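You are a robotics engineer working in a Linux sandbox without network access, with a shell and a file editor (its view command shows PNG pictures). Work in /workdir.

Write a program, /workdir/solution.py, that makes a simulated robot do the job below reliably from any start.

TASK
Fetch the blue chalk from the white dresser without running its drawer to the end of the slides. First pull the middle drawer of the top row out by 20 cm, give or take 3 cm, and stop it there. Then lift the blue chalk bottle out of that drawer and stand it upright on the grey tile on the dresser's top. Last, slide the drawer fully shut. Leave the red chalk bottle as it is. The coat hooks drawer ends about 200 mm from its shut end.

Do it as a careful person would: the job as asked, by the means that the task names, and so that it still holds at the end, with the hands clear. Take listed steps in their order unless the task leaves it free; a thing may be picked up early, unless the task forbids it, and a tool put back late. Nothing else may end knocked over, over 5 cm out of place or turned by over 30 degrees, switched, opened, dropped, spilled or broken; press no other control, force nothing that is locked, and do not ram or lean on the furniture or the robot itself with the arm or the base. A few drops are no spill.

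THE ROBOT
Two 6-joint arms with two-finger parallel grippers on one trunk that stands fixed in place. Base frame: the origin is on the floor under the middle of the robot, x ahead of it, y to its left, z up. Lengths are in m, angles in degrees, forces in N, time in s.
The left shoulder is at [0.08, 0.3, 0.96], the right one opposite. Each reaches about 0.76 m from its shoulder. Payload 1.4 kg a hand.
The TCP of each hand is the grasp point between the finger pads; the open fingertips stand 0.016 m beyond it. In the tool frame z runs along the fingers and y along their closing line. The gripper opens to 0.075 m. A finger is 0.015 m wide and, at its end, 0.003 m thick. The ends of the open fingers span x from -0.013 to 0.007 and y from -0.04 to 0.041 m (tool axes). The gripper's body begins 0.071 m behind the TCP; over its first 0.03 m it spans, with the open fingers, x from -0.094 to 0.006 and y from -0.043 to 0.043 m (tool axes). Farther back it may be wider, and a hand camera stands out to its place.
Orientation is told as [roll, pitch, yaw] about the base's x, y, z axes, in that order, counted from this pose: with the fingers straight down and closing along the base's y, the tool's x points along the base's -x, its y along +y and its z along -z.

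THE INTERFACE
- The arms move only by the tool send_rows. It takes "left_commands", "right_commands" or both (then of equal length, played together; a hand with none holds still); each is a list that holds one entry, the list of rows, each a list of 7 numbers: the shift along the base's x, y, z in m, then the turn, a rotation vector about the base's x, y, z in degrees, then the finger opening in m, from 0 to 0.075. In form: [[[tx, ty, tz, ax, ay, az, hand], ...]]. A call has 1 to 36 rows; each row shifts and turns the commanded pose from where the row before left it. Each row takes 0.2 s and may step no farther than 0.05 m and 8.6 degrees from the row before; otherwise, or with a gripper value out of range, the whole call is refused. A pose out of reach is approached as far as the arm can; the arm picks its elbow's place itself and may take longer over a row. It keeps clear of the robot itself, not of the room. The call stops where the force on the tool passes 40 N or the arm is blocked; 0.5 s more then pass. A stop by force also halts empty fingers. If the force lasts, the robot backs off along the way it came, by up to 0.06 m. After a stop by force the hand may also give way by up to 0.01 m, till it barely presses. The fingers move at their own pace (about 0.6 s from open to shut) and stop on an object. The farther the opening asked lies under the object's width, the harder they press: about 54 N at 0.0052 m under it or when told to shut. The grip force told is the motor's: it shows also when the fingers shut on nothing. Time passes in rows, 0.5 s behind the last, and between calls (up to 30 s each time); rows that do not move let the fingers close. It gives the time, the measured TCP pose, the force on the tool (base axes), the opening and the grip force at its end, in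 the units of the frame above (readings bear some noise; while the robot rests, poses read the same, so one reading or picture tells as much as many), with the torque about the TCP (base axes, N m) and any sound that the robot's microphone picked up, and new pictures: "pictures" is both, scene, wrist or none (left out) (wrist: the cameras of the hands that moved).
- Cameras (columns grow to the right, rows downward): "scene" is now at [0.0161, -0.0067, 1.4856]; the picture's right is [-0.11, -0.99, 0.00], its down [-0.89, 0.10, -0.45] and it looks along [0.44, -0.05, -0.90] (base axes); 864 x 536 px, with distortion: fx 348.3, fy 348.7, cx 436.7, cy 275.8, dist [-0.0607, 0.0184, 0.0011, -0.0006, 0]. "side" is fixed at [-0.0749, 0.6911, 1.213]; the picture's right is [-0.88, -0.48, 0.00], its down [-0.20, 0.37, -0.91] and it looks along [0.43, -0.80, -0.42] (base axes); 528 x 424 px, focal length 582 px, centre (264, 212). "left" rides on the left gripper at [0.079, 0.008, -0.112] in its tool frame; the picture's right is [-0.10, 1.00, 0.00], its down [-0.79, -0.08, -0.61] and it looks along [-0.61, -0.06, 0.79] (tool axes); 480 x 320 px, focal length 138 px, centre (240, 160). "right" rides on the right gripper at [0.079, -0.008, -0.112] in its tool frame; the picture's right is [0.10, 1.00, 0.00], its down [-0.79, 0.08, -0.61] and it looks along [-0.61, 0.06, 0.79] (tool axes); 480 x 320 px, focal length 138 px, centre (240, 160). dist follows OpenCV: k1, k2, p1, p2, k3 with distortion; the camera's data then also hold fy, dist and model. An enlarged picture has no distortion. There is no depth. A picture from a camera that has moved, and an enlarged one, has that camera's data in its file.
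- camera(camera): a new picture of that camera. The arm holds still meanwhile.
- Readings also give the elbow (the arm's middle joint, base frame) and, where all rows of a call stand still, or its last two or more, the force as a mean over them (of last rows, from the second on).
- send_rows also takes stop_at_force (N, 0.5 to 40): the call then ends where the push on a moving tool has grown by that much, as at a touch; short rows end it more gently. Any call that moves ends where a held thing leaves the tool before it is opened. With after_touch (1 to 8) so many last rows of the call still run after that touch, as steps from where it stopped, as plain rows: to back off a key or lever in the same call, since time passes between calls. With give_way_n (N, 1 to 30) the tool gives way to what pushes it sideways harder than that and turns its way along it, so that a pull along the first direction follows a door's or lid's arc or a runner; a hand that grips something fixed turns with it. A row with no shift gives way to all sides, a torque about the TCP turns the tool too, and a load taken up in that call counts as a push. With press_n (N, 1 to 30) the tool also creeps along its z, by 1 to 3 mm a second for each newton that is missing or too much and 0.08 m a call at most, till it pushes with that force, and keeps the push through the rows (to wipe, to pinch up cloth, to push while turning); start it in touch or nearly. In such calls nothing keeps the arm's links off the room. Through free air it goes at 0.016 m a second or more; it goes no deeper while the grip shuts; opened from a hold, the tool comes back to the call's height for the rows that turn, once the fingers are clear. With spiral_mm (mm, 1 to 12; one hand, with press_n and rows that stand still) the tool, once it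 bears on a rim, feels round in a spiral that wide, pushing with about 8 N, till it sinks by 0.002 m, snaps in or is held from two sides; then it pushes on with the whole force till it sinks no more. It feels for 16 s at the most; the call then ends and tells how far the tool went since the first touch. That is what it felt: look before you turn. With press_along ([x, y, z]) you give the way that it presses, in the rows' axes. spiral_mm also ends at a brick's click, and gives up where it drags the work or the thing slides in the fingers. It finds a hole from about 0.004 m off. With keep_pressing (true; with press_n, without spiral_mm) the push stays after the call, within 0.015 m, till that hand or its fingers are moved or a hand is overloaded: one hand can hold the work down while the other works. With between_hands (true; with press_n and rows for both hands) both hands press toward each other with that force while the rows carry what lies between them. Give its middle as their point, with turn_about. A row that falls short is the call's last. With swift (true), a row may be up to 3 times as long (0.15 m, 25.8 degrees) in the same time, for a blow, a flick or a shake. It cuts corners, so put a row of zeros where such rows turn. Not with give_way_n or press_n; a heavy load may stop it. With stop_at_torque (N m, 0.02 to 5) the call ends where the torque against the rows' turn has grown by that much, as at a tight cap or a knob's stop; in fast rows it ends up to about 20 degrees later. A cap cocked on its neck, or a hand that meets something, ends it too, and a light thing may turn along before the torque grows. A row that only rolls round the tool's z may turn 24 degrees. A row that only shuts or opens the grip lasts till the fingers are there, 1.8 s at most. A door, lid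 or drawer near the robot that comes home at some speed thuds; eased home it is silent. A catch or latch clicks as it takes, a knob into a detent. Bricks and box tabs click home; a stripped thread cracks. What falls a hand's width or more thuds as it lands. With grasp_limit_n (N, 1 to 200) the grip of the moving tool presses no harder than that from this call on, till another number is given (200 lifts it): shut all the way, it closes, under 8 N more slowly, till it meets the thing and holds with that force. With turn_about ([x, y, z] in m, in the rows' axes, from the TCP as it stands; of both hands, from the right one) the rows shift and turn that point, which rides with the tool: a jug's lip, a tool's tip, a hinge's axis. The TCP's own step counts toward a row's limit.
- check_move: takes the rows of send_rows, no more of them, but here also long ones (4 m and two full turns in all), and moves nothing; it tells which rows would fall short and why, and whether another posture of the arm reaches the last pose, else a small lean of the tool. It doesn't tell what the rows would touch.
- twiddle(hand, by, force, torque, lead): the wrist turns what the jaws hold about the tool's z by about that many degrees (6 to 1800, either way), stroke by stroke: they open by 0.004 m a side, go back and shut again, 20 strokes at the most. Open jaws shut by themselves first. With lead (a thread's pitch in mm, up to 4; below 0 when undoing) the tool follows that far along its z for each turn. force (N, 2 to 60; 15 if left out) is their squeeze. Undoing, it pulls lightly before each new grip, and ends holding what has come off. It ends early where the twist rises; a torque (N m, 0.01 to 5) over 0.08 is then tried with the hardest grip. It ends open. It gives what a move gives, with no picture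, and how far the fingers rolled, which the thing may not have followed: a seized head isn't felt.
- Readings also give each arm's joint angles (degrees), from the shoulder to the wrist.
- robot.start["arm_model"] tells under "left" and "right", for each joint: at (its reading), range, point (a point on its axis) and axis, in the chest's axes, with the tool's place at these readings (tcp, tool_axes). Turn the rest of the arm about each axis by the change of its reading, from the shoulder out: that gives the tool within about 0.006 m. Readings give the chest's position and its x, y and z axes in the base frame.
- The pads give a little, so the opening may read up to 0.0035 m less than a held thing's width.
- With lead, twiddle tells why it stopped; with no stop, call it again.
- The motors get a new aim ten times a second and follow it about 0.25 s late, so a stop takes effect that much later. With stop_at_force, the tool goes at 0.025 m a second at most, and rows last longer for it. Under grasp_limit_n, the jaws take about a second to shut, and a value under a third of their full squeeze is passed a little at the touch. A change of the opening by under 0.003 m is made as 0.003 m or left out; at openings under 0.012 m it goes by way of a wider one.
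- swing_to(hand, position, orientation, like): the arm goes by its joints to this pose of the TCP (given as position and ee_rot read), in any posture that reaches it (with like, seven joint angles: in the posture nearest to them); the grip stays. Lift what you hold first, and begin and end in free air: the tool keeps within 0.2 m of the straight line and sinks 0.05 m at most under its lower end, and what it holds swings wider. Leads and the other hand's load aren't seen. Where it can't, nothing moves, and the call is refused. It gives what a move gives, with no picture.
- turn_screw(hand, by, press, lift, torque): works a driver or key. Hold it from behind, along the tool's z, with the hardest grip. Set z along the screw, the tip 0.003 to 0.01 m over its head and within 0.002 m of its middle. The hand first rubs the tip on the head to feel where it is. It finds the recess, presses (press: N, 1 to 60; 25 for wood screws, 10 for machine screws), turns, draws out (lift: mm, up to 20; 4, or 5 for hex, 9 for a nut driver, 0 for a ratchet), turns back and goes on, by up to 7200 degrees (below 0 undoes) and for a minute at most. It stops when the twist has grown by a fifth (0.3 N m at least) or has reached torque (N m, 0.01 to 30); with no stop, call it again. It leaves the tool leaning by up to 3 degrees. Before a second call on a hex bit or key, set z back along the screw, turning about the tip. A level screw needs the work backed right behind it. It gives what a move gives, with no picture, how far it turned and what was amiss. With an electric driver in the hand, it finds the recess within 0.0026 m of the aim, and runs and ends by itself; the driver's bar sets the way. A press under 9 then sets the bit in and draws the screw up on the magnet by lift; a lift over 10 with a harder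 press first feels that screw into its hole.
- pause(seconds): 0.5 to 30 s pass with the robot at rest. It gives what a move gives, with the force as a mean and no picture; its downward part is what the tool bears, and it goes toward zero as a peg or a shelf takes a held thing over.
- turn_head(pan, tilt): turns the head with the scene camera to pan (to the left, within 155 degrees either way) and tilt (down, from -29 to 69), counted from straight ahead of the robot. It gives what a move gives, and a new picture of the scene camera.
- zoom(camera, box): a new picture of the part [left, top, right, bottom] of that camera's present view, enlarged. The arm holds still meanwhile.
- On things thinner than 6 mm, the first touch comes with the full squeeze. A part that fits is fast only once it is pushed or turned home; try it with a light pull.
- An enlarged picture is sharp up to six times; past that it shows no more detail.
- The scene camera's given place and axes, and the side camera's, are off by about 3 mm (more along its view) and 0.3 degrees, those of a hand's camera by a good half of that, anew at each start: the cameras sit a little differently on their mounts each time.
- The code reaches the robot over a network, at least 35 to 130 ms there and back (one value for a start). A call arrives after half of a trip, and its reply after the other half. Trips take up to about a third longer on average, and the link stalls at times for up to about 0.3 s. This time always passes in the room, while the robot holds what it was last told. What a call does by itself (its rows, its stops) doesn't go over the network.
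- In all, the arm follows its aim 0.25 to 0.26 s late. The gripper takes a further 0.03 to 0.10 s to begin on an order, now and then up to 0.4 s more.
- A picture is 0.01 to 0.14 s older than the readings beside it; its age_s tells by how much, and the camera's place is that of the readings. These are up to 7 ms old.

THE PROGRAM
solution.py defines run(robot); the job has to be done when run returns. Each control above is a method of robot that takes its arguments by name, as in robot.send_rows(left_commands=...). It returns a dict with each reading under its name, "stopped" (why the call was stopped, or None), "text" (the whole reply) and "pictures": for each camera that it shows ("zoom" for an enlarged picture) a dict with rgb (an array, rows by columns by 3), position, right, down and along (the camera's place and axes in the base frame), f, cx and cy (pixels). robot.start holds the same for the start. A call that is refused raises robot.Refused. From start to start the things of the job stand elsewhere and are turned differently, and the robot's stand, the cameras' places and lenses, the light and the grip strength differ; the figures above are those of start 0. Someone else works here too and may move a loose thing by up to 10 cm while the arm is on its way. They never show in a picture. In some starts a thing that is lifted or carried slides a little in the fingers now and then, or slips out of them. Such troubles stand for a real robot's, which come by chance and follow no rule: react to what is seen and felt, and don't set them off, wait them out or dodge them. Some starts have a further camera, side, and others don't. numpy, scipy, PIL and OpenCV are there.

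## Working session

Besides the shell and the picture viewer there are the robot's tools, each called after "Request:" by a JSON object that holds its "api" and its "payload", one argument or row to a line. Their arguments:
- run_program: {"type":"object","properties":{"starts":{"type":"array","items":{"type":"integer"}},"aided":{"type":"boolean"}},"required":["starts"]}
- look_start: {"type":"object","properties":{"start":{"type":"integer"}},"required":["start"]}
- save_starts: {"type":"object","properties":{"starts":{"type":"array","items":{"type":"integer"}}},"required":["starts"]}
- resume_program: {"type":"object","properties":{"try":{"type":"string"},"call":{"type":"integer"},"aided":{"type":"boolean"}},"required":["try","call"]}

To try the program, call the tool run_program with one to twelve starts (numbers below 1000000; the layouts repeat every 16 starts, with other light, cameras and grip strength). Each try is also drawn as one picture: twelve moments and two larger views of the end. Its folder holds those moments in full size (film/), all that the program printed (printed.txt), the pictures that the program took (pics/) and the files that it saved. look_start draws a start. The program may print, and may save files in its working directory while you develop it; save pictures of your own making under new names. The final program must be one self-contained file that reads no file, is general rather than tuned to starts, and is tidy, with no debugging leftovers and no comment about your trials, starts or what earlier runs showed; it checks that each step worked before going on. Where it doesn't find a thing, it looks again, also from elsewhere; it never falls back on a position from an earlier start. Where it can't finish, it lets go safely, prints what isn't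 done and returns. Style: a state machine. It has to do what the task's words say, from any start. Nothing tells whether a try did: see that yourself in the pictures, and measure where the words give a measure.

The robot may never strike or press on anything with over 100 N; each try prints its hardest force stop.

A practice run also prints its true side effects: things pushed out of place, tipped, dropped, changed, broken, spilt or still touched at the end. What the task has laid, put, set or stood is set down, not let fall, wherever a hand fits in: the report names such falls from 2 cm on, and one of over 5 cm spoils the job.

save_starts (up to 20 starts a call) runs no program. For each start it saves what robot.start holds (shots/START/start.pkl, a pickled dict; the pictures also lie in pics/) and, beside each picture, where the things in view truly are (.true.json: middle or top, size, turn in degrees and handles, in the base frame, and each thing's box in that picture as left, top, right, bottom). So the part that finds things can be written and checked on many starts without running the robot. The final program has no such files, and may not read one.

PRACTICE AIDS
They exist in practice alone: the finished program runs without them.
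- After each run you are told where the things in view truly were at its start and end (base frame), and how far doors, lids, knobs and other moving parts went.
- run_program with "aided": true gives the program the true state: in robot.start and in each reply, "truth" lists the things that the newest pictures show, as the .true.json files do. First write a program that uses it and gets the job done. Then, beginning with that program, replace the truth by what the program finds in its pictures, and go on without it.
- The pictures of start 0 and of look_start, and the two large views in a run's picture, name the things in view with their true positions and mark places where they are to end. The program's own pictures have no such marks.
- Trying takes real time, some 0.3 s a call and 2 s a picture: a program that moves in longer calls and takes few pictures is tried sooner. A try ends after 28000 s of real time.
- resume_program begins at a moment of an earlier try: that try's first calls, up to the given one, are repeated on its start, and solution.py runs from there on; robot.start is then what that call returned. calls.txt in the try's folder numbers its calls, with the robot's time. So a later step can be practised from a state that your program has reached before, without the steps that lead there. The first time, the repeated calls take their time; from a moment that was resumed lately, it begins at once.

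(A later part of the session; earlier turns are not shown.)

Request:
{"api": "run_program", "payload": {
  "starts": [0,1,3,4,5,6,7,8,9,10,11,12],
  "aided": true
}}

```text
start 0: the program ran to its end; ended at 46 s after 30 calls; force stops 0; side effects: chalk was dragged, not carried; picture: runs/008_start0/film.png
truly, at the start (base frame, m): coat hooks drawer middle [0.647, 0.05, 0.645], slid to 0.0 (shut 0.0, open 0.32); floor tile middle [0.595, -0.063, 0.844], turned -4.0 degrees; wall tile middle [0.596, -0.43, 0.864], turned -91.0 degrees; wall tile middle [0.596, -0.428, 0.85], turned -89.0 degrees; wall tile middle [0.596, -0.431, 0.857], turned -91.0 degrees; wall tile middle [0.596, -0.429, 0.843], turned -90.0 degrees; chalk bottle middle [0.67, -0.303, 0.92], turned -90.0 degrees; paint tin middle [0.611, 0.471, 0.901], turned -92.0 degrees; wall tile middle [0.685, -0.431, 0.864], turned -89.0 degrees; wall tile middle [0.686, -0.429, 0.857], turned -94.0 degrees; wall tile middle [0.686, -0.428, 0.85], turned -87.0 degrees; wall tile middle [0.686, -0.432, 0.843], turned -94.0 degrees; bulbs drawer middle [0.647, -0.386, 0.645], slid to 0.0 (shut 0.0, open 0.32); wood filler tub middle [0.61, 0.612, 0.882], turned -88.0 degrees; paint tin middle [0.734, 0.47, 0.901], turned -86.0 degrees; rosettes drawer middle [0.647, 0.486, 0.645], slid to 0.0 (shut 0.0, open 0.32)
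truly, at the end (base frame, m): coat hooks drawer middle [0.445, 0.05, 0.645], slid to 0.2022 (shut 0.0, open 0.32); chalk bottle middle [0.416, 0.092, 0.673], turned 74.0 degrees; floor tile middle [0.595, -0.063, 0.844], turned -4.0 degrees; wall tile middle [0.596, -0.43, 0.864], turned -91.0 degrees; wall tile middle [0.596, -0.431, 0.857], turned -91.0 degrees; wall tile middle [0.596, -0.428, 0.85], turned -89.0 degrees; wall tile middle [0.596, -0.429, 0.843], turned -90.0 degrees; paint tin middle [0.611, 0.471, 0.901], turned -92.0 degrees; wood filler tub middle [0.61, 0.612, 0.882], turned -88.0 degrees
truly, parts that move: coat hooks drawer slides from 0 (shut) to 320 (open) mm: 0 at the start, 0 to 202.2 on the way, 202.2 at the end; bulbs drawer slides from 0 (shut) to 320 (open) mm: 0 at the start, 0 to 0 on the way, 0 at the end; rosettes drawer slides from 0 (shut) to 320 (open) mm: 0 at the start, 0 to 0 on the way, 0 at the end; spare drawer slides from 0 (shut) to 320 (open) mm: 0 at the start, 0 to 0 on the way, 0 at the end

start 1: the program ran to its end; ended at 47 s after 29 calls; force stops 0; side effects: chalk was dragged, not carried; picture: runs/008_start1/film.png
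truly, at the start (base frame, m): coat hooks drawer middle [0.747, 0.05, 0.645], slid to 0.0 (shut 0.0, open 0.32); floor tile middle [0.733, -0.029, 0.844], turned -45.0 degrees; wall tile middle [0.696, -0.43, 0.864], turned -91.0 degrees; wall tile middle [0.696, -0.428, 0.85], turned -89.0 degrees; wall tile middle [0.696, -0.431, 0.857], turned -91.0 degrees; wall tile middle [0.696, -0.429, 0.843], turned -90.0 degrees; paint tin middle [0.711, 0.471, 0.901], turned -92.0 degrees; chalk bottle middle [0.77, -0.283, 0.92], turned -90.0 degrees; wall tile middle [0.785, -0.431, 0.864], turned -89.0 degrees; wall tile middle [0.786, -0.429, 0.857], turned -94.0 degrees; wall tile middle [0.786, -0.428, 0.85], turned -87.0 degrees; wall tile middle [0.786, -0.432, 0.843], turned -94.0 degrees; bulbs drawer middle [0.747, -0.386, 0.645], slid to 0.0 (shut 0.0, open 0.32); wood filler tub middle [0.71, 0.612, 0.882], turned -88.0 degrees
truly, at the end (base frame, m): coat hooks drawer middle [0.548, 0.05, 0.645], slid to 0.1984 (shut 0.0, open 0.32); chalk bottle middle [0.537, 0.093, 0.673], turned 126.0 degrees; floor tile middle [0.733, -0.029, 0.844], turned -45.0 degrees
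truly, parts that move: coat hooks drawer slides from 0 (shut) to 320 (open) mm: 0 at the start, 0 to 198.4 on the way, 198.4 at the end; bulbs drawer slides from 0 (shut) to 320 (open) mm: 0 at the start, 0 to 0 on the way, 0 at the end; spare drawer slides from 0 (shut) to 320 (open) mm: 0 at the start, 0 to 0 on the way, 0 at the end

start 3: the program ran to its end; ended at 48 s after 31 calls; force stops 0; side effects: chalk was dragged, not carried; picture: runs/008_start3/film.png
truly, at the start (base frame, m): coat hooks drawer middle [0.647, 0.05, 0.645], slid to 0.0 (shut 0.0, open 0.32); floor tile middle [0.785, -0.009, 0.844], turned 129.0 degrees; wall tile middle [0.596, -0.43, 0.864], turned -91.0 degrees; wall tile middle [0.596, -0.428, 0.85], turned -89.0 degrees; wall tile middle [0.596, -0.431, 0.857], turned -91.0 degrees; wall tile middle [0.596, -0.429, 0.843], turned -90.0 degrees; paint tin middle [0.611, 0.471, 0.901], turned -92.0 degrees; wall tile middle [0.685, -0.431, 0.864], turned -89.0 degrees; wall tile middle [0.686, -0.429, 0.857], turned -94.0 degrees; wall tile middle [0.686, -0.428, 0.85], turned -87.0 degrees; wall tile middle [0.686, -0.432, 0.843], turned -94.0 degrees; bulbs drawer middle [0.647, -0.386, 0.645], slid to 0.0 (shut 0.0, open 0.32); paint tin middle [0.734, 0.47, 0.901], turned -86.0 degrees; wood filler tub middle [0.61, 0.612, 0.882], turned -88.0 degrees; rosettes drawer middle [0.647, 0.486, 0.645], slid to 0.0 (shut 0.0, open 0.32)
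truly, at the end (base frame, m): coat hooks drawer middle [0.453, 0.05, 0.645], slid to 0.1938 (shut 0.0, open 0.32); chalk bottle middle [0.442, 0.008, 0.673], turned -105.0 degrees; floor tile middle [0.785, -0.009, 0.844], turned 129.0 degrees; wall tile middle [0.596, -0.43, 0.864], turned -91.0 degrees; wall tile middle [0.596, -0.431, 0.857], turned -91.0 degrees; wall tile middle [0.596, -0.428, 0.85], turned -89.0 degrees; paint tin middle [0.611, 0.471, 0.901], turned -92.0 degrees; wall tile middle [0.596, -0.429, 0.843], turned -90.0 degrees; wood filler tub middle [0.61, 0.612, 0.882], turned -88.0 degrees
truly, parts that move: coat hooks drawer slides from 0 (shut) to 320 (open) mm: 0 at the start, 0 to 193.8 on the way, 193.8 at the end; bulbs drawer slides from 0 (shut) to 320 (open) mm: 0 at the start, 0 to 0 on the way, 0 at the end; rosettes drawer slides from 0 (shut) to 320 (open) mm: 0 at the start, 0 to 0 on the way, 0 at the end; spare drawer slides from 0 (shut) to 320 (open) mm: 0 at the start, 0 to 0 on the way, 0 at the end

start 4: the program ran to its end; ended at 47 s after 29 calls; force stops 0; side effects: chalk was dragged, not carried; picture: runs/008_start4/film.png
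truly, at the start (base frame, m): coat hooks drawer middle [0.697, 0.05, 0.645], slid to 0.0 (shut 0.0, open 0.32); floor tile middle [0.693, 0.251, 0.844], turned 119.0 degrees; wall tile middle [0.646, -0.43, 0.864], turned -91.0 degrees; wall tile middle [0.646, -0.428, 0.85], turned -89.0 degrees; wall tile middle [0.646, -0.431, 0.857], turned -91.0 degrees; wall tile middle [0.646, -0.429, 0.843], turned -90.0 degrees; paint tin middle [0.661, 0.471, 0.901], turned -92.0 degrees; wall tile middle [0.735, -0.431, 0.864], turned -89.0 degrees; wall tile middle [0.736, -0.429, 0.857], turned -94.0 degrees; wall tile middle [0.736, -0.428, 0.85], turned -87.0 degrees; wall tile middle [0.736, -0.432, 0.843], turned -94.0 degrees; bulbs drawer middle [0.697, -0.386, 0.645], slid to 0.0 (shut 0.0, open 0.32); wood filler tub middle [0.66, 0.612, 0.882], turned -88.0 degrees; chalk bottle middle [0.72, -0.034, 0.92], turned -90.0 degrees; paint tin middle [0.784, 0.47, 0.901], turned -86.0 degrees; rosettes drawer middle [0.697, 0.486, 0.645], slid to 0.0 (shut 0.0, open 0.32)
truly, at the end (base frame, m): coat hooks drawer middle [0.496, 0.05, 0.645], slid to 0.2006 (shut 0.0, open 0.32); chalk bottle middle [0.435, 0.009, 0.673], turned 29.0 degrees; floor tile middle [0.693, 0.251, 0.844], turned 119.0 degrees; wall tile middle [0.646, -0.43, 0.864], turned -91.0 degrees; wall tile middle [0.646, -0.431, 0.857], turned -91.0 degrees; wall tile middle [0.646, -0.428, 0.85], turned -89.0 degrees; wall tile middle [0.646, -0.429, 0.843], turned -90.0 degrees; paint tin middle [0.661, 0.471, 0.901], turned -92.0 degrees
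truly, parts that move: coat hooks drawer slides from 0 (shut) to 320 (open) mm: 0 at the start, 0 to 200.6 on the way, 200.6 at the end; bulbs drawer slides from 0 (shut) to 320 (open) mm: 0 at the start, 0 to 0 on the way, 0 at the end; rosettes drawer slides from 0 (shut) to 320 (open) mm: 0 at the start, 0 to 0 on the way, 0 at the end; spare drawer slides from 0 (shut) to 320 (open) mm: 0 at the start, 0 to 0 on the way, 0 at the end

start 5: the program ran to its end; ended at 47 s after 29 calls; force stops 0; side effects: chalk was dragged, not carried; picture: runs/008_start5/film.png
truly, at the start (base frame, m): coat hooks drawer middle [0.697, 0.0, 0.645], slid to 0.0 (shut 0.0, open 0.32); floor tile middle [0.715, -0.122, 0.844], turned 163.0 degrees; paint tin middle [0.661, 0.421, 0.901], turned -92.0 degrees; wall tile middle [0.646, -0.478, 0.85], turned -89.0 degrees; wall tile middle [0.646, -0.48, 0.864], turned -91.0 degrees; wall tile middle [0.646, -0.481, 0.857], turned -91.0 degrees; wall tile middle [0.646, -0.479, 0.843], turned -90.0 degrees; chalk bottle middle [0.72, -0.362, 0.92], turned -90.0 degrees; wood filler tub middle [0.66, 0.562, 0.882], turned -88.0 degrees; wall tile middle [0.736, -0.479, 0.857], turned -94.0 degrees; wall tile middle [0.735, -0.481, 0.864], turned -89.0 degrees; wall tile middle [0.736, -0.478, 0.85], turned -87.0 degrees; wall tile middle [0.736, -0.482, 0.843], turned -94.0 degrees; paint tin middle [0.784, 0.42, 0.901], turned -86.0 degrees; rosettes drawer middle [0.697, 0.436, 0.645], slid to 0.0 (shut 0.0, open 0.32); bulbs drawer middle [0.697, -0.436, 0.645], slid to 0.0 (shut 0.0, open 0.32)
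truly, at the end (base frame, m): coat hooks drawer middle [0.496, 0.0, 0.645], slid to 0.2004 (shut 0.0, open 0.32); chalk bottle middle [0.433, -0.055, 0.673], turned -15.0 degrees; floor tile middle [0.715, -0.122, 0.844], turned 163.0 degrees; wall tile middle [0.646, -0.48, 0.864], turned -91.0 degrees; wall tile middle [0.646, -0.481, 0.857], turned -91.0 degrees; wall tile middle [0.646, -0.478, 0.85], turned -89.0 degrees; wall tile middle [0.646, -0.479, 0.843], turned -90.0 degrees; paint tin middle [0.661, 0.421, 0.901], turned -92.0 degrees; wood filler tub middle [0.66, 0.562, 0.882], turned -88.0 degrees
truly, parts that move: coat hooks drawer slides from 0 (shut) to 320 (open) mm: 0 at the start, 0 to 200.4 on the way, 200.4 at the end; rosettes drawer slides from 0 (shut) to 320 (open) mm: 0 at the start, 0 to 0 on the way, 0 at the end; bulbs drawer slides from 0 (shut) to 320 (open) mm: 0 at the start, 0 to 0 on the way, 0 at the end; spare drawer slides from 0 (shut) to 320 (open) mm: 0 at the start, 0 to 0 on the way, 0 at the end

start 6: the program ran to its end; ended at 47 s after 31 calls; force stops 0; side effects: chalk was dragged, not carried; picture: runs/008_start6/film.png
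truly, at the start (base frame, m): coat hooks drawer middle [0.647, -0.05, 0.645], slid to 0.0 (shut 0.0, open 0.32); floor tile middle [0.74, 0.024, 0.844], turned -155.0 degrees; paint tin middle [0.611, 0.371, 0.901], turned -92.0 degrees; wood filler tub middle [0.61, 0.512, 0.882], turned -88.0 degrees; wall tile middle [0.596, -0.528, 0.85], turned -89.0 degrees; wall tile middle [0.596, -0.53, 0.864], turned -91.0 degrees; wall tile middle [0.596, -0.529, 0.843], turned -90.0 degrees; wall tile middle [0.596, -0.531, 0.857], turned -91.0 degrees; paint tin middle [0.734, 0.37, 0.901], turned -86.0 degrees; rosettes drawer middle [0.647, 0.386, 0.645], slid to 0.0 (shut 0.0, open 0.32); wall tile middle [0.685, -0.531, 0.864], turned -89.0 degrees; bulbs drawer middle [0.647, -0.486, 0.645], slid to 0.0 (shut 0.0, open 0.32); wood filler tub middle [0.729, 0.512, 0.882], turned -86.0 degrees
truly, at the end (base frame, m): coat hooks drawer middle [0.451, -0.05, 0.645], slid to 0.1959 (shut 0.0, open 0.32); chalk bottle middle [0.383, -0.05, 0.673], turned -113.0 degrees; floor tile middle [0.74, 0.024, 0.844], turned -155.0 degrees; wall tile middle [0.596, -0.53, 0.864], turned -91.0 degrees; wall tile middle [0.596, -0.531, 0.857], turned -91.0 degrees; wall tile middle [0.596, -0.528, 0.85], turned -89.0 degrees; wall tile middle [0.596, -0.529, 0.843], turned -90.0 degrees; wood filler tub middle [0.61, 0.512, 0.882], turned -88.0 degrees; paint tin middle [0.611, 0.371, 0.901], turned -92.0 degrees
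truly, parts that move: coat hooks drawer slides from 0 (shut) to 320 (open) mm: 0 at the start, 0 to 195.9 on the way, 195.9 at the end; rosettes drawer slides from 0 (shut) to 320 (open) mm: 0 at the start, 0 to 0 on the way, 0 at the end; bulbs drawer slides from 0 (shut) to 320 (open) mm: 0 at the start, 0 to 0 on the way, 0 at the end; spare drawer slides from 0 (shut) to 320 (open) mm: 0 at the start, 0 to 0 on the way, 0 at the end

start 7: the program ran to its end; ended at 46 s after 29 calls; force stops 0; side effects: chalk was dragged, not carried; picture: runs/008_start7/film.png
truly, at the start (base frame, m): coat hooks drawer middle [0.747, -0.05, 0.645], slid to 0.0 (shut 0.0, open 0.32); floor tile middle [0.683, 0.035, 0.844], turned 24.0 degrees; paint tin middle [0.711, 0.371, 0.901], turned -92.0 degrees; wood filler tub middle [0.71, 0.512, 0.882], turned -88.0 degrees; wall tile middle [0.696, -0.528, 0.85], turned -89.0 degrees; wall tile middle [0.696, -0.53, 0.864], turned -91.0 degrees; chalk bottle middle [0.77, -0.23, 0.92], turned -90.0 degrees; wall tile middle [0.696, -0.529, 0.843], turned -90.0 degrees; wall tile middle [0.696, -0.531, 0.857], turned -91.0 degrees; rosettes drawer middle [0.747, 0.386, 0.645], slid to 0.0 (shut 0.0, open 0.32); paint tin middle [0.834, 0.37, 0.901], turned -86.0 degrees
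truly, at the end (base frame, m): coat hooks drawer middle [0.547, -0.05, 0.645], slid to 0.2004 (shut 0.0, open 0.32); chalk bottle middle [0.473, -0.082, 0.673], turned -76.0 degrees; floor tile middle [0.683, 0.035, 0.844], turned 24.0 degrees
truly, parts that move: coat hooks drawer slides from 0 (shut) to 320 (open) mm: 0 at the start, 0 to 200.4 on the way, 200.4 at the end; rosettes drawer slides from 0 (shut) to 320 (open) mm: 0 at the start, 0 to 0 on the way, 0 at the end; spare drawer slides from 0 (shut) to 320 (open) mm: 0 at the start, 0 to 0 on the way, 0 at the end

start 8: the program ran to its end; ended at 46 s after 29 calls; force stops 0; side effects: chalk was dragged, not carried; picture: runs/008_start8/film.png
truly, at the start (base frame, m): coat hooks drawer middle [0.697, 0.0, 0.645], slid to 0.0 (shut 0.0, open 0.32); floor tile middle [0.63, 0.049, 0.844], turned -98.0 degrees; chalk bottle middle [0.653, -0.22, 0.92], turned -90.0 degrees; paint tin middle [0.661, 0.421, 0.901], turned -92.0 degrees; wall tile middle [0.646, -0.478, 0.85], turned -89.0 degrees; wall tile middle [0.646, -0.48, 0.864], turned -91.0 degrees; wall tile middle [0.646, -0.481, 0.857], turned -91.0 degrees; wall tile middle [0.646, -0.479, 0.843], turned -90.0 degrees; wood filler tub middle [0.66, 0.562, 0.882], turned -88.0 degrees; wall tile middle [0.735, -0.481, 0.864], turned -89.0 degrees; wall tile middle [0.736, -0.482, 0.843], turned -94.0 degrees; paint tin middle [0.784, 0.42, 0.901], turned -86.0 degrees; bulbs drawer middle [0.697, -0.436, 0.645], slid to 0.0 (shut 0.0, open 0.32); rosettes drawer middle [0.697, 0.436, 0.645], slid to 0.0 (shut 0.0, open 0.32)
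truly, at the end (base frame, m): coat hooks drawer middle [0.499, 0.0, 0.645], slid to 0.1982 (shut 0.0, open 0.32); chalk bottle middle [0.512, 0.006, 0.673], turned -114.0 degrees; floor tile middle [0.63, 0.049, 0.844], turned -98.0 degrees; wall tile middle [0.646, -0.48, 0.864], turned -91.0 degrees; wall tile middle [0.646, -0.481, 0.857], turned -91.0 degrees; wall tile middle [0.646, -0.478, 0.85], turned -89.0 degrees; wall tile middle [0.646, -0.479, 0.843], turned -90.0 degrees; paint tin middle [0.661, 0.421, 0.901], turned -92.0 degrees; wood filler tub middle [0.66, 0.562, 0.882], turned -88.0 degrees
truly, parts that move: coat hooks drawer slides from 0 (shut) to 320 (open) mm: 0 at the start, 0 to 198.2 on the way, 198.2 at the end; bulbs drawer slides from 0 (shut) to 320 (open) mm: 0 at the start, 0 to 0 on the way, 0 at the end; rosettes drawer slides from 0 (shut) to 320 (open) mm: 0 at the start, 0 to 0 on the way, 0 at the end; spare drawer slides from 0 (shut) to 320 (open) mm: 0 at the start, 0 to 0 on the way, 0 at the end

start 9: the program ran to its end; ended at 45 s after 29 calls; force stops 0; side effects: chalk was dragged, not carried; picture: runs/008_start9/film.png
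truly, at the start (base frame, m): coat hooks drawer middle [0.697, 0.0, 0.645], slid to 0.0 (shut 0.0, open 0.32); floor tile middle [0.766, 0.02, 0.844], turned 176.0 degrees; paint tin middle [0.661, 0.421, 0.901], turned -92.0 degrees; wall tile middle [0.646, -0.478, 0.85], turned -89.0 degrees; wall tile middle [0.646, -0.48, 0.864], turned -91.0 degrees; wall tile middle [0.646, -0.481, 0.857], turned -91.0 degrees; wall tile middle [0.646, -0.479, 0.843], turned -90.0 degrees; chalk bottle middle [0.72, -0.173, 0.92], turned -90.0 degrees; wood filler tub middle [0.66, 0.562, 0.882], turned -88.0 degrees; wall tile middle [0.736, -0.479, 0.857], turned -94.0 degrees; wall tile middle [0.735, -0.481, 0.864], turned -89.0 degrees; wall tile middle [0.736, -0.478, 0.85], turned -87.0 degrees; wall tile middle [0.736, -0.482, 0.843], turned -94.0 degrees; paint tin middle [0.784, 0.42, 0.901], turned -86.0 degrees; bulbs drawer middle [0.697, -0.436, 0.645], slid to 0.0 (shut 0.0, open 0.32); rosettes drawer middle [0.697, 0.436, 0.645], slid to 0.0 (shut 0.0, open 0.32)
truly, at the end (base frame, m): coat hooks drawer middle [0.498, 0.0, 0.645], slid to 0.1989 (shut 0.0, open 0.32); chalk bottle middle [0.527, 0.038, 0.673], turned 160.0 degrees; floor tile middle [0.766, 0.02, 0.844], turned 176.0 degrees; wall tile middle [0.646, -0.48, 0.864], turned -91.0 degrees; wall tile middle [0.646, -0.481, 0.857], turned -91.0 degrees; wall tile middle [0.646, -0.478, 0.85], turned -89.0 degrees; wall tile middle [0.646, -0.479, 0.843], turned -90.0 degrees; paint tin middle [0.661, 0.421, 0.901], turned -92.0 degrees; wood filler tub middle [0.66, 0.562, 0.882], turned -88.0 degrees
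truly, parts that move: coat hooks drawer slides from 0 (shut) to 320 (open) mm: 0 at the start, 0 to 198.9 on the way, 198.9 at the end; bulbs drawer slides from 0 (shut) to 320 (open) mm: 0 at the start, 0 to 0 on the way, 0 at the end; rosettes drawer slides from 0 (shut) to 320 (open) mm: 0 at the start, 0 to 0 on the way, 0 at the end; spare drawer slides from 0 (shut) to 320 (open) mm: 0 at the start, 0 to 0 on the way, 0 at the end

start 10: the program ran to its end; ended at 48 s after 30 calls; force stops 0; side effects: chalk was dragged, not carried; picture: runs/008_start10/film.png
truly, at the start (base frame, m): coat hooks drawer middle [0.563, 0.493, 0.645], slid to 0.0 (shut 0.0, open 0.32); floor tile middle [0.654, 0.531, 0.844], turned 146.0 degrees; paint tin middle [0.241, 0.765, 0.901], turned -47.0 degrees; wood filler tub middle [0.14, 0.864, 0.882], turned -43.0 degrees; paint tin middle [0.328, 0.851, 0.901], turned -41.0 degrees; rosettes drawer middle [0.255, 0.801, 0.645], slid to 0.0 (shut 0.0, open 0.32); wood filler tub middle [0.225, 0.948, 0.882], turned -41.0 degrees
truly, at the end (base frame, m): coat hooks drawer middle [0.423, 0.352, 0.645], slid to 0.199 (shut 0.0, open 0.32); chalk bottle middle [0.511, 0.344, 0.673], turned -164.0 degrees; floor tile middle [0.654, 0.531, 0.844], turned 146.0 degrees; paint tin middle [0.241, 0.765, 0.901], turned -47.0 degrees; wood filler tub middle [0.14, 0.864, 0.882], turned -43.0 degrees; paint tin middle [0.328, 0.851, 0.901], turned -41.0 degrees; wood filler tub middle [0.225, 0.948, 0.882], turned -41.0 degrees; rosettes drawer middle [0.255, 0.801, 0.645], slid to 0.0 (shut 0.0, open 0.32)
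truly, parts that move: coat hooks drawer slides from 0 (shut) to 320 (open) mm: 0 at the start, 0 to 199 on the way, 199 at the end; rosettes drawer slides from 0 (shut) to 320 (open) mm: 0 at the start, 0 to 0 on the way, 0 at the end; spare drawer slides from 0 (shut) to 320 (open) mm: 0 at the start, 0 to 0 on the way, 0 at the end

start 11: the program ran to its end; ended at 46 s after 29 calls; force stops 0; side effects: chalk was dragged, not carried; picture: runs/008_start11/film.png
truly, at the start (base frame, m): coat hooks drawer middle [0.747, -0.05, 0.645], slid to 0.0 (shut 0.0, open 0.32); floor tile middle [0.661, 0.132, 0.844], turned 114.0 degrees; paint tin middle [0.711, 0.371, 0.901], turned -92.0 degrees; wall tile middle [0.696, -0.528, 0.85], turned -89.0 degrees; wall tile middle [0.696, -0.53, 0.864], turned -91.0 degrees; wood filler tub middle [0.71, 0.512, 0.882], turned -88.0 degrees; wall tile middle [0.696, -0.529, 0.843], turned -90.0 degrees; wall tile middle [0.696, -0.531, 0.857], turned -91.0 degrees; rosettes drawer middle [0.747, 0.386, 0.645], slid to 0.0 (shut 0.0, open 0.32); chalk bottle middle [0.77, -0.08, 0.92], turned -90.0 degrees; paint tin middle [0.834, 0.37, 0.901], turned -86.0 degrees
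truly, at the end (base frame, m): coat hooks drawer middle [0.545, -0.05, 0.645], slid to 0.2021 (shut 0.0, open 0.32); chalk bottle middle [0.546, -0.065, 0.673], turned -53.0 degrees; floor tile middle [0.661, 0.132, 0.844], turned 114.0 degrees
truly, parts that move: coat hooks drawer slides from 0 (shut) to 320 (open) mm: 0 at the start, 0 to 202.1 on the way, 202.1 at the end; rosettes drawer slides from 0 (shut) to 320 (open) mm: 0 at the start, 0 to 0 on the way, 0 at the end; spare drawer slides from 0 (shut) to 320 (open) mm: 0 at the start, 0 to 0 on the way, 0 at the end

start 12: the program ran to its end; ended at 45 s after 29 calls; force stops 0; side effects: chalk was dragged, not carried; picture: runs/008_start12/film.png
truly, at the start (base frame, m): coat hooks drawer middle [0.747, 0.05, 0.645], slid to 0.0 (shut 0.0, open 0.32); floor tile middle [0.655, 0.222, 0.844], turned -79.0 degrees; wall tile middle [0.696, -0.43, 0.864], turned -91.0 degrees; wall tile middle [0.696, -0.428, 0.85], turned -89.0 degrees; wall tile middle [0.696, -0.431, 0.857], turned -91.0 degrees; wall tile middle [0.696, -0.429, 0.843], turned -90.0 degrees; paint tin middle [0.711, 0.471, 0.901], turned -92.0 degrees; wall tile middle [0.785, -0.431, 0.864], turned -89.0 degrees; wall tile middle [0.786, -0.429, 0.857], turned -94.0 degrees; wall tile middle [0.786, -0.428, 0.85], turned -87.0 degrees; chalk bottle middle [0.77, -0.125, 0.92], turned -90.0 degrees; wall tile middle [0.786, -0.432, 0.843], turned -94.0 degrees; bulbs drawer middle [0.747, -0.386, 0.645], slid to 0.0 (shut 0.0, open 0.32); wood filler tub middle [0.71, 0.612, 0.882], turned -88.0 degrees
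truly, at the end (base frame, m): coat hooks drawer middle [0.547, 0.05, 0.645], slid to 0.2002 (shut 0.0, open 0.32); chalk bottle middle [0.536, 0.073, 0.673], turned -33.0 degrees; floor tile middle [0.655, 0.222, 0.844], turned -79.0 degrees
truly, parts that move: coat hooks drawer slides from 0 (shut) to 320 (open) mm: 0 at the start, 0 to 200.2 on the way, 200.2 at the end; bulbs drawer slides from 0 (shut) to 320 (open) mm: 0 at the start, 0 to 0 on the way, 0 at the end; spare drawer slides from 0 (shut) to 320 (open) mm: 0 at the start, 0 to 0 on the way, 0 at the end
```

```bash
cd /workdir && ls -la . src dev runs && cat src/00_head.py src/10_geom.py
```

```text
.:
total 64
drwxr-xr-x  8 agent agent  4096 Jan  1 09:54 .
drwxr-xr-x 22 root  root   4096 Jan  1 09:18 ..
drwxr-xr-x  2 agent agent  4096 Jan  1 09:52 dev
drwxr-xr-x  2 agent agent  4096 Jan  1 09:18 pics
drwxr-xr-x 24 agent agent  4096 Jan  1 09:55 runs
drwxr-xr-x 18 agent agent  4096 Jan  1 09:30 shots
-rw-r--r--  1 agent agent 24655 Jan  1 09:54 solution.py
drwxr-xr-x  2 agent agent  4096 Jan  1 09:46 src
drwxr-xr-x  3 agent agent  4096 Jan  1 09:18 start0

dev:
total 11920
drwxr-xr-x 2 agent agent    4096 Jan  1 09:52 .
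drwxr-xr-x 8 agent agent    4096 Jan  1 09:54 ..
-rw-r--r-- 1 agent agent  565127 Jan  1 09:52 a.png
-rw-r--r-- 1 agent agent    1627 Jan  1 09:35 base.py
-rw-r--r-- 1 agent agent    1043 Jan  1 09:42 gm.py
-rw-r--r-- 1 agent agent     822 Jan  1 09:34 h1.py
-rw-r--r-- 1 agent agent    1340 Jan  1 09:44 h2.py
-rw-r--r-- 1 agent agent    1373 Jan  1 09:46 harness.py
-rw-r--r-- 1 agent agent    2780 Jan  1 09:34 kin.py
-rw-r--r-- 1 agent agent 2189973 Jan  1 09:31 m0.png
-rw-r--r-- 1 agent agent 2380363 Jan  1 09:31 m1.png
-rw-r--r-- 1 agent agent 2127095 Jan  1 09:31 m2.png
-rw-r--r-- 1 agent agent 2425904 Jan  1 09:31 m3.png
-rw-r--r-- 1 agent agent     623 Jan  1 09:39 mont.py
-rw-r--r-- 1 agent agent    1728 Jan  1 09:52 pr.py
-rw-r--r-- 1 agent agent    1297 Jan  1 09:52 pr2.py
-rw-r--r-- 1 agent agent    3435 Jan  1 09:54 t1.py
-rw-r--r-- 1 agent agent     794 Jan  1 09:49 t2.py
-rw-r--r-- 1 agent agent     377 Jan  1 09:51 t3.py
-rw-r--r-- 1 agent agent 1194745 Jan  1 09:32 w0.png
-rw-r--r-- 1 agent agent 1251496 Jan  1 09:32 w10.png

runs:
total 96
drwxr-xr-x 24 agent agent 4096 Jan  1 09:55 .
drwxr-xr-x  8 agent agent 4096 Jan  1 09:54 ..
drwxr-xr-x  4 agent agent 4096 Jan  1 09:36 002_start2
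drwxr-xr-x  4 agent agent 4096 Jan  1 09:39 003_start0
drwxr-xr-x  4 agent agent 4096 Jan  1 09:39 003_start10
drwxr-xr-x  4 agent agent 4096 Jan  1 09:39 003_start2
drwxr-xr-x  4 agent agent 4096 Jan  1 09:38 003_start7
drwxr-xr-x  4 agent agent 4096 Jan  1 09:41 004_start7
drwxr-xr-x  4 agent agent 4096 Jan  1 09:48 005_start10
drwxr-xr-x  4 agent agent 4096 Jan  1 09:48 005_start6
drwxr-xr-x  4 agent agent 4096 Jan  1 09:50 006_start13
drwxr-xr-x  4 agent agent 4096 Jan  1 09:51 007_start12
drwxr-xr-x  4 agent agent 4096 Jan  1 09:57 008_start0
drwxr-xr-x  4 agent agent 4096 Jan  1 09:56 008_start1
drwxr-xr-x  4 agent agent 4096 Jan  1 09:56 008_start10
drwxr-xr-x  4 agent agent 4096 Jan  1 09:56 008_start11
drwxr-xr-x  4 agent agent 4096 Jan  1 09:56 008_start12
drwxr-xr-x  4 agent agent 4096 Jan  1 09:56 008_start3
drwxr-xr-x  4 agent agent 4096 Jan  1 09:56 008_start4
drwxr-xr-x  4 agent agent 4096 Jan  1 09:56 008_start5
drwxr-xr-x  4 agent agent 4096 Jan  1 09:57 008_start6
drwxr-xr-x  4 agent agent 4096 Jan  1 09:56 008_start7
drwxr-xr-x  4 agent agent 4096 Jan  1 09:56 008_start8
drwxr-xr-x  4 agent agent 4096 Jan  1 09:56 008_start9

src:
total 36
drwxr-xr-x 2 agent agent 4096 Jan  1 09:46 .
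drwxr-xr-x 8 agent agent 4096 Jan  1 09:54 ..
-rw-r--r-- 1 agent agent 1842 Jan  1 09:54 00_head.py
-rw-r--r-- 1 agent agent 7808 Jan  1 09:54 10_geom.py
-rw-r--r-- 1 agent agent 6085 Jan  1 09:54 20_plan.py
-rw-r--r-- 1 agent agent 4112 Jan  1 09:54 40_body.py
"""Fetch the blue chalk from the dresser's top middle drawer and stand it on the grey tile."""
import cv2
import numpy as np
from scipy import ndimage
from scipy.linalg import block_diag
from scipy.optimize import least_squares
from scipy.spatial.transform import Rotation, Slerp

UP = np.array([0.0, 0.0, 1.0])
HANDS = ("left", "right")

# The robot
TOOL_AT_ZERO = np.diag([-1.0, 1.0, -1.0])
PLATE_BOX = ([-0.10, -0.46, 0.80], [0.162, 0.46, 0.872])
PEDESTAL_RADIUS = 0.06
MAST = np.array([-0.03, 0.0, 0.045])  # x, y and radius of the head's mast
WIDE_OPEN = 0.075
LEAST_BEND = 10.0

# The dresser, in its own frame (see Room); boxes are mirrored to the right
HANDLE_Z, ROW_PITCH, COLUMN_PITCH = 0.703, 0.24, 0.436
BAR_HALF, BAR_RADIUS, POST_SIDE = 0.058, 0.005, 0.05
FRONT, FRONT_INSIDE, FRONT_TOP, FLOOR_Z, INSIDE_HALF = 0.035, 0.053, 0.81, 0.593, 0.178
TOP_EDGE, TOP_BACK, TOP_HALF, TOP_UNDER, TOP_Z = 0.026, 0.50, 0.665, 0.812, 0.84
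WALL_SIDE = 0.76
SOFFIT_SIDE, SOFFIT_Z, SOFFIT_SLOPE = -0.26, 1.255, 0.33  # the sloping ceiling over the right part
CARCASS_BOXES = [([TOP_EDGE, -1, TOP_UNDER], [1, TOP_HALF, TOP_Z]),
                 ([FRONT, INSIDE_HALF, 0], [1, TOP_HALF, TOP_Z]),
                 ([-BAR_RADIUS, COLUMN_PITCH - BAR_HALF, 0], [1, COLUMN_PITCH + BAR_HALF, HANDLE_Z + BAR_RADIUS])]
DRAWER_BOXES = [([FRONT, -1, 0], [FRONT_INSIDE, COLUMN_PITCH / 2, FRONT_TOP]),
                ([FRONT, INSIDE_HALF, 0], [1, INSIDE_HALF + 0.018, 0.785]),
                ([FRONT, -1, 0], [1, INSIDE_HALF, FLOOR_Z])]
CLUTTER_HEIGHT = 0.165
MAP_LOW, MAP_CELL = np.array([TOP_EDGE, -TOP_HALF]), 0.004

# The chalk bottles and the tile
BOTTLE_RADIUS, BOTTLE_BODY, BOTTLE_HEIGHT = 0.0255, 0.118, 0.16
TILE_HALF, TILE_Z = 0.075, 0.849

# Planning
ARC = 0.22  # metres of path that a radian of turn counts for
ROOM_WANTED, TAUTNESS = 0.06, 2.0

# --------------------------------------------------------------------------- geometry

def unit(v):
    v = np.asarray(v, float)
    return v / np.linalg.norm(v, axis=-1, keepdims=True)


def dot(a, b):
    return np.sum(a * b, axis=-1)


def level(azimuth):
    """The horizontal unit vectors at these azimuths (degrees)."""
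    a = np.radians(azimuth)
    return np.stack([np.cos(a), np.sin(a), np.zeros_like(a)], axis=-1)


def grid(*values):
    """Every combination of the values, as one flat array for each."""
    return [g.ravel() for g in np.meshgrid(*[np.asarray(v, float) for v in values], indexing="ij")]


def leaning(azimuth, tilt):
    """Unit vectors that lean from straight down toward an azimuth."""
    t = np.radians(np.asarray(tilt, float))[..., None]
    return level(azimuth) * np.sin(t) - UP * np.cos(t)


def level_jaws(azimuth, tilt):
    """Tool axes for leaning fingers that close along a horizontal line, the camera below them."""
    z = leaning(azimuth, tilt)
    y = np.broadcast_to(level(np.asarray(azimuth) + 90.0), z.shape)
    return np.stack([np.cross(y, z), y, z], axis=-1)


def bar_jaws(azimuth, tilt, side, skew):
    """Tool axes for fingers that close across a horizontal bar, the camera to one side."""
    lean = leaning(azimuth, tilt)
    bar = level(azimuth + 90.0) * np.asarray(side)[..., None]
    k = np.radians(np.asarray(skew, float))[..., None]
    z, x = lean * np.cos(k) - bar * np.sin(k), bar * np.cos(k) + lean * np.sin(k)
    return np.stack([x, np.cross(z, x), z], axis=-1)


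def turn_between(a, b):
    """The rotation vector (radians, base axes) that takes the axes a to the axes b."""
    return Rotation.from_matrix(b @ a.T).as_rotvec()


def turned(axes, rotvec):
    rotvec = np.asarray(rotvec, float)
    return Rotation.from_rotvec(rotvec.reshape(-1, 3)).as_matrix().reshape(rotvec.shape + (3,)) @ axes


def box_distance(points, low, high):
    d = np.maximum(np.asarray(low) - points, points - np.asarray(high))
    return np.linalg.norm(np.maximum(d, 0), axis=-1) + np.minimum(d.max(axis=-1), 0)


def hand_spheres(opening):
    """Spheres (x, y, z, radius in the tool frame) that cover the gripper and its camera."""
    half, balls = opening / 2, []
    for s in (-1, 1):
        balls += [(-0.003, s * (half + 0.001), 0.010, 0.007), (-0.005, s * (half + 0.005), -0.010, 0.010),
                  (-0.007, s * (half + 0.011), -0.032, 0.013)]
        balls += [(x, s * (half + 0.015), -0.058, 0.014) for x in (-0.008, -0.032, -0.056, -0.080)]
        balls += [(x, s * 0.029, -0.085, 0.016) for x in (-0.008, -0.044, -0.080)]
    balls += [(x, 0, -0.085, 0.016) for x in (-0.008, -0.044, -0.080)]
    balls += [(-0.044, 0, z, 0.032) for z in (-0.115, -0.140, -0.165)]
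    balls += [(-0.082, 0, -0.105, 0.018), (0.087, 0, -0.122, 0.024)]
    balls += [(x, 0, -0.118, 0.012) for x in (0.005, 0.030, 0.055)]
    return np.array(balls)


class Arm:
    """Closed-form kinematics of one arm: a turning base, three parallel joints and a two-joint wrist."""

    def __init__(self, model, chest):
        real = [i for i, axis in enumerate(model["axis"]) if np.linalg.norm(axis) > 0.5]
        point = np.array(model["point"])[real] + chest
        axis = unit(np.array(model["axis"])[real])
        reading, self.limits = np.array(model["at"])[real], np.array(model["range"])[real]
        tool = np.array(model["tool_axes"]).T
        wrist = point[5] + axis[5] * dot(point[4] - point[5], axis[5])
        self.wrist_in_tool = (wrist - np.array(model["tcp"]) - chest) @ tool
        outward = np.cross(axis[1], UP)
        self.base = np.array([point[0][0], point[0][1], point[1][2]])
        self.shoulder_out = dot(point[1] - self.base, outward)
        links = np.diff([point[1], point[2], point[3], wrist], axis=0)
        self.lengths = np.linalg.norm(links, axis=1)
        slope = np.degrees(np.arctan2(links @ outward, links[:, 2]))
        self.zeros = (reading[1:4] - np.diff(slope, prepend=0) + 180) % 360 - 180

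    def solve(self, p, axes):
        """For tool poses: the degrees left to the nearest joint limit, and spheres over the links."""
        upper, fore, last = self.lengths
        x, z = axes[..., 0], axes[..., 2]
        wrist = p + axes @ self.wrist_in_tool
        out = unit((wrist - self.base) * [1, 1, 0])
        across = np.cross(UP, out)
        aside = dot(z, across)
        link = unit(z - across * aside[..., None])
        motor = np.cross(link, across)
        knuckle = wrist - last * link
        shoulder = self.base + self.shoulder_out * out
        r, h = dot(knuckle - shoulder, out), (knuckle - shoulder)[..., 2]
        cos_bend = (r * r + h * h - upper ** 2 - fore ** 2) / (2 * upper * fore)
        bend = np.arccos(np.clip(cos_bend, -1, 1))
        lift = np.arctan2(r, h) - np.arctan2(fore * np.sin(bend), upper + fore * np.cos(bend))
        pitch = np.pi - np.arctan2(dot(link, out), -link[..., 2]) - lift - bend
        roll = np.arccos(np.clip(-dot(x, motor), -1, 1))
        joints = np.degrees(np.stack([lift, bend, pitch, np.arccos(np.clip(aside, -1, 1)), roll], axis=-1))
        joints[..., :3] += self.zeros
        slack = np.minimum(joints - self.limits[1:, 0], self.limits[1:, 1] - joints).min(axis=-1)
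        slack = np.minimum(slack, np.degrees(bend) - LEAST_BEND - 100 * np.maximum(cos_bend - 1, 0))
        elbow = shoulder + upper * (out * np.sin(lift)[..., None] + UP * np.cos(lift)[..., None])
        centres = [wrist + 0.035 * motor, wrist + 0.065 * motor, (wrist + knuckle) / 2]
        centres += [knuckle + (elbow - knuckle) * s for s in (0, 0.2, 0.4, 0.6, 0.8, 1)]
        radii = [0.036, 0.036, 0.036, 0.042, 0.036, 0.036, 0.040, 0.048, 0.055]
        return slack, np.stack(centres, axis=-2), np.array(radii)


class Room:
    """What is known of the dresser and of the things on it.

    The dresser's frame has its origin on the floor under the shut middle handle; its axes point
    into the dresser, to the left and up.
    """

    def __init__(self, origin, yaw):
        self.origin, self.yaw = np.asarray(origin, float), yaw
        self.inward, self.left = level(yaw), level(yaw + 90.0)
        self.axes = np.stack([self.inward, self.left, UP], axis=-1)
        self.opening = 0.0
        self.free = None
        self.tile = None

    def local(self, points):
        return (points - self.origin) @ self.axes

    def world(self, points):
        return self.origin + np.asarray(points, float) @ self.axes.T

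    def handle(self, opening):
        return self.world([-opening, 0, HANDLE_Z])

    def distance(self, points, opening=None):
        """How far points are from the furniture, the walls and the clutter on the top."""
        q = self.local(points)
        half = np.stack([q[..., 0], np.abs(q[..., 1]), q[..., 2]], axis=-1)
        slid = half.copy()
        slid[..., 0] += self.opening if opening is None else opening
        parts = [box_distance(half, *box) for box in CARCASS_BOXES]
        parts += [box_distance(slid, *box) for box in DRAWER_BOXES]
        under = (SOFFIT_Z - SOFFIT_SLOPE * q[..., 0] - q[..., 2]) / np.hypot(1, SOFFIT_SLOPE)
        parts += [TOP_BACK - q[..., 0], WALL_SIDE - half[..., 1], np.maximum(under, q[..., 1] - SOFFIT_SIDE)]
        if self.free is not None:
            parts.append(np.hypot(self.room_on_top(points), np.maximum(np.abs(q[..., 2] - TOP_Z) - CLUTTER_HEIGHT, 0)))
        return np.min(parts, axis=0)

    def room_on_top(self, points):
        """The horizontal distance from points to the clutter on the top."""
        cell = np.round((self.local(points)[..., :2] - MAP_LOW) / MAP_CELL).astype(int)
        inside = np.clip(cell, 0, np.array(self.free.shape) - 1)
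        return np.hypot(self.free[inside[..., 0], inside[..., 1]], np.linalg.norm(cell - inside, axis=-1) * MAP_CELL)
```

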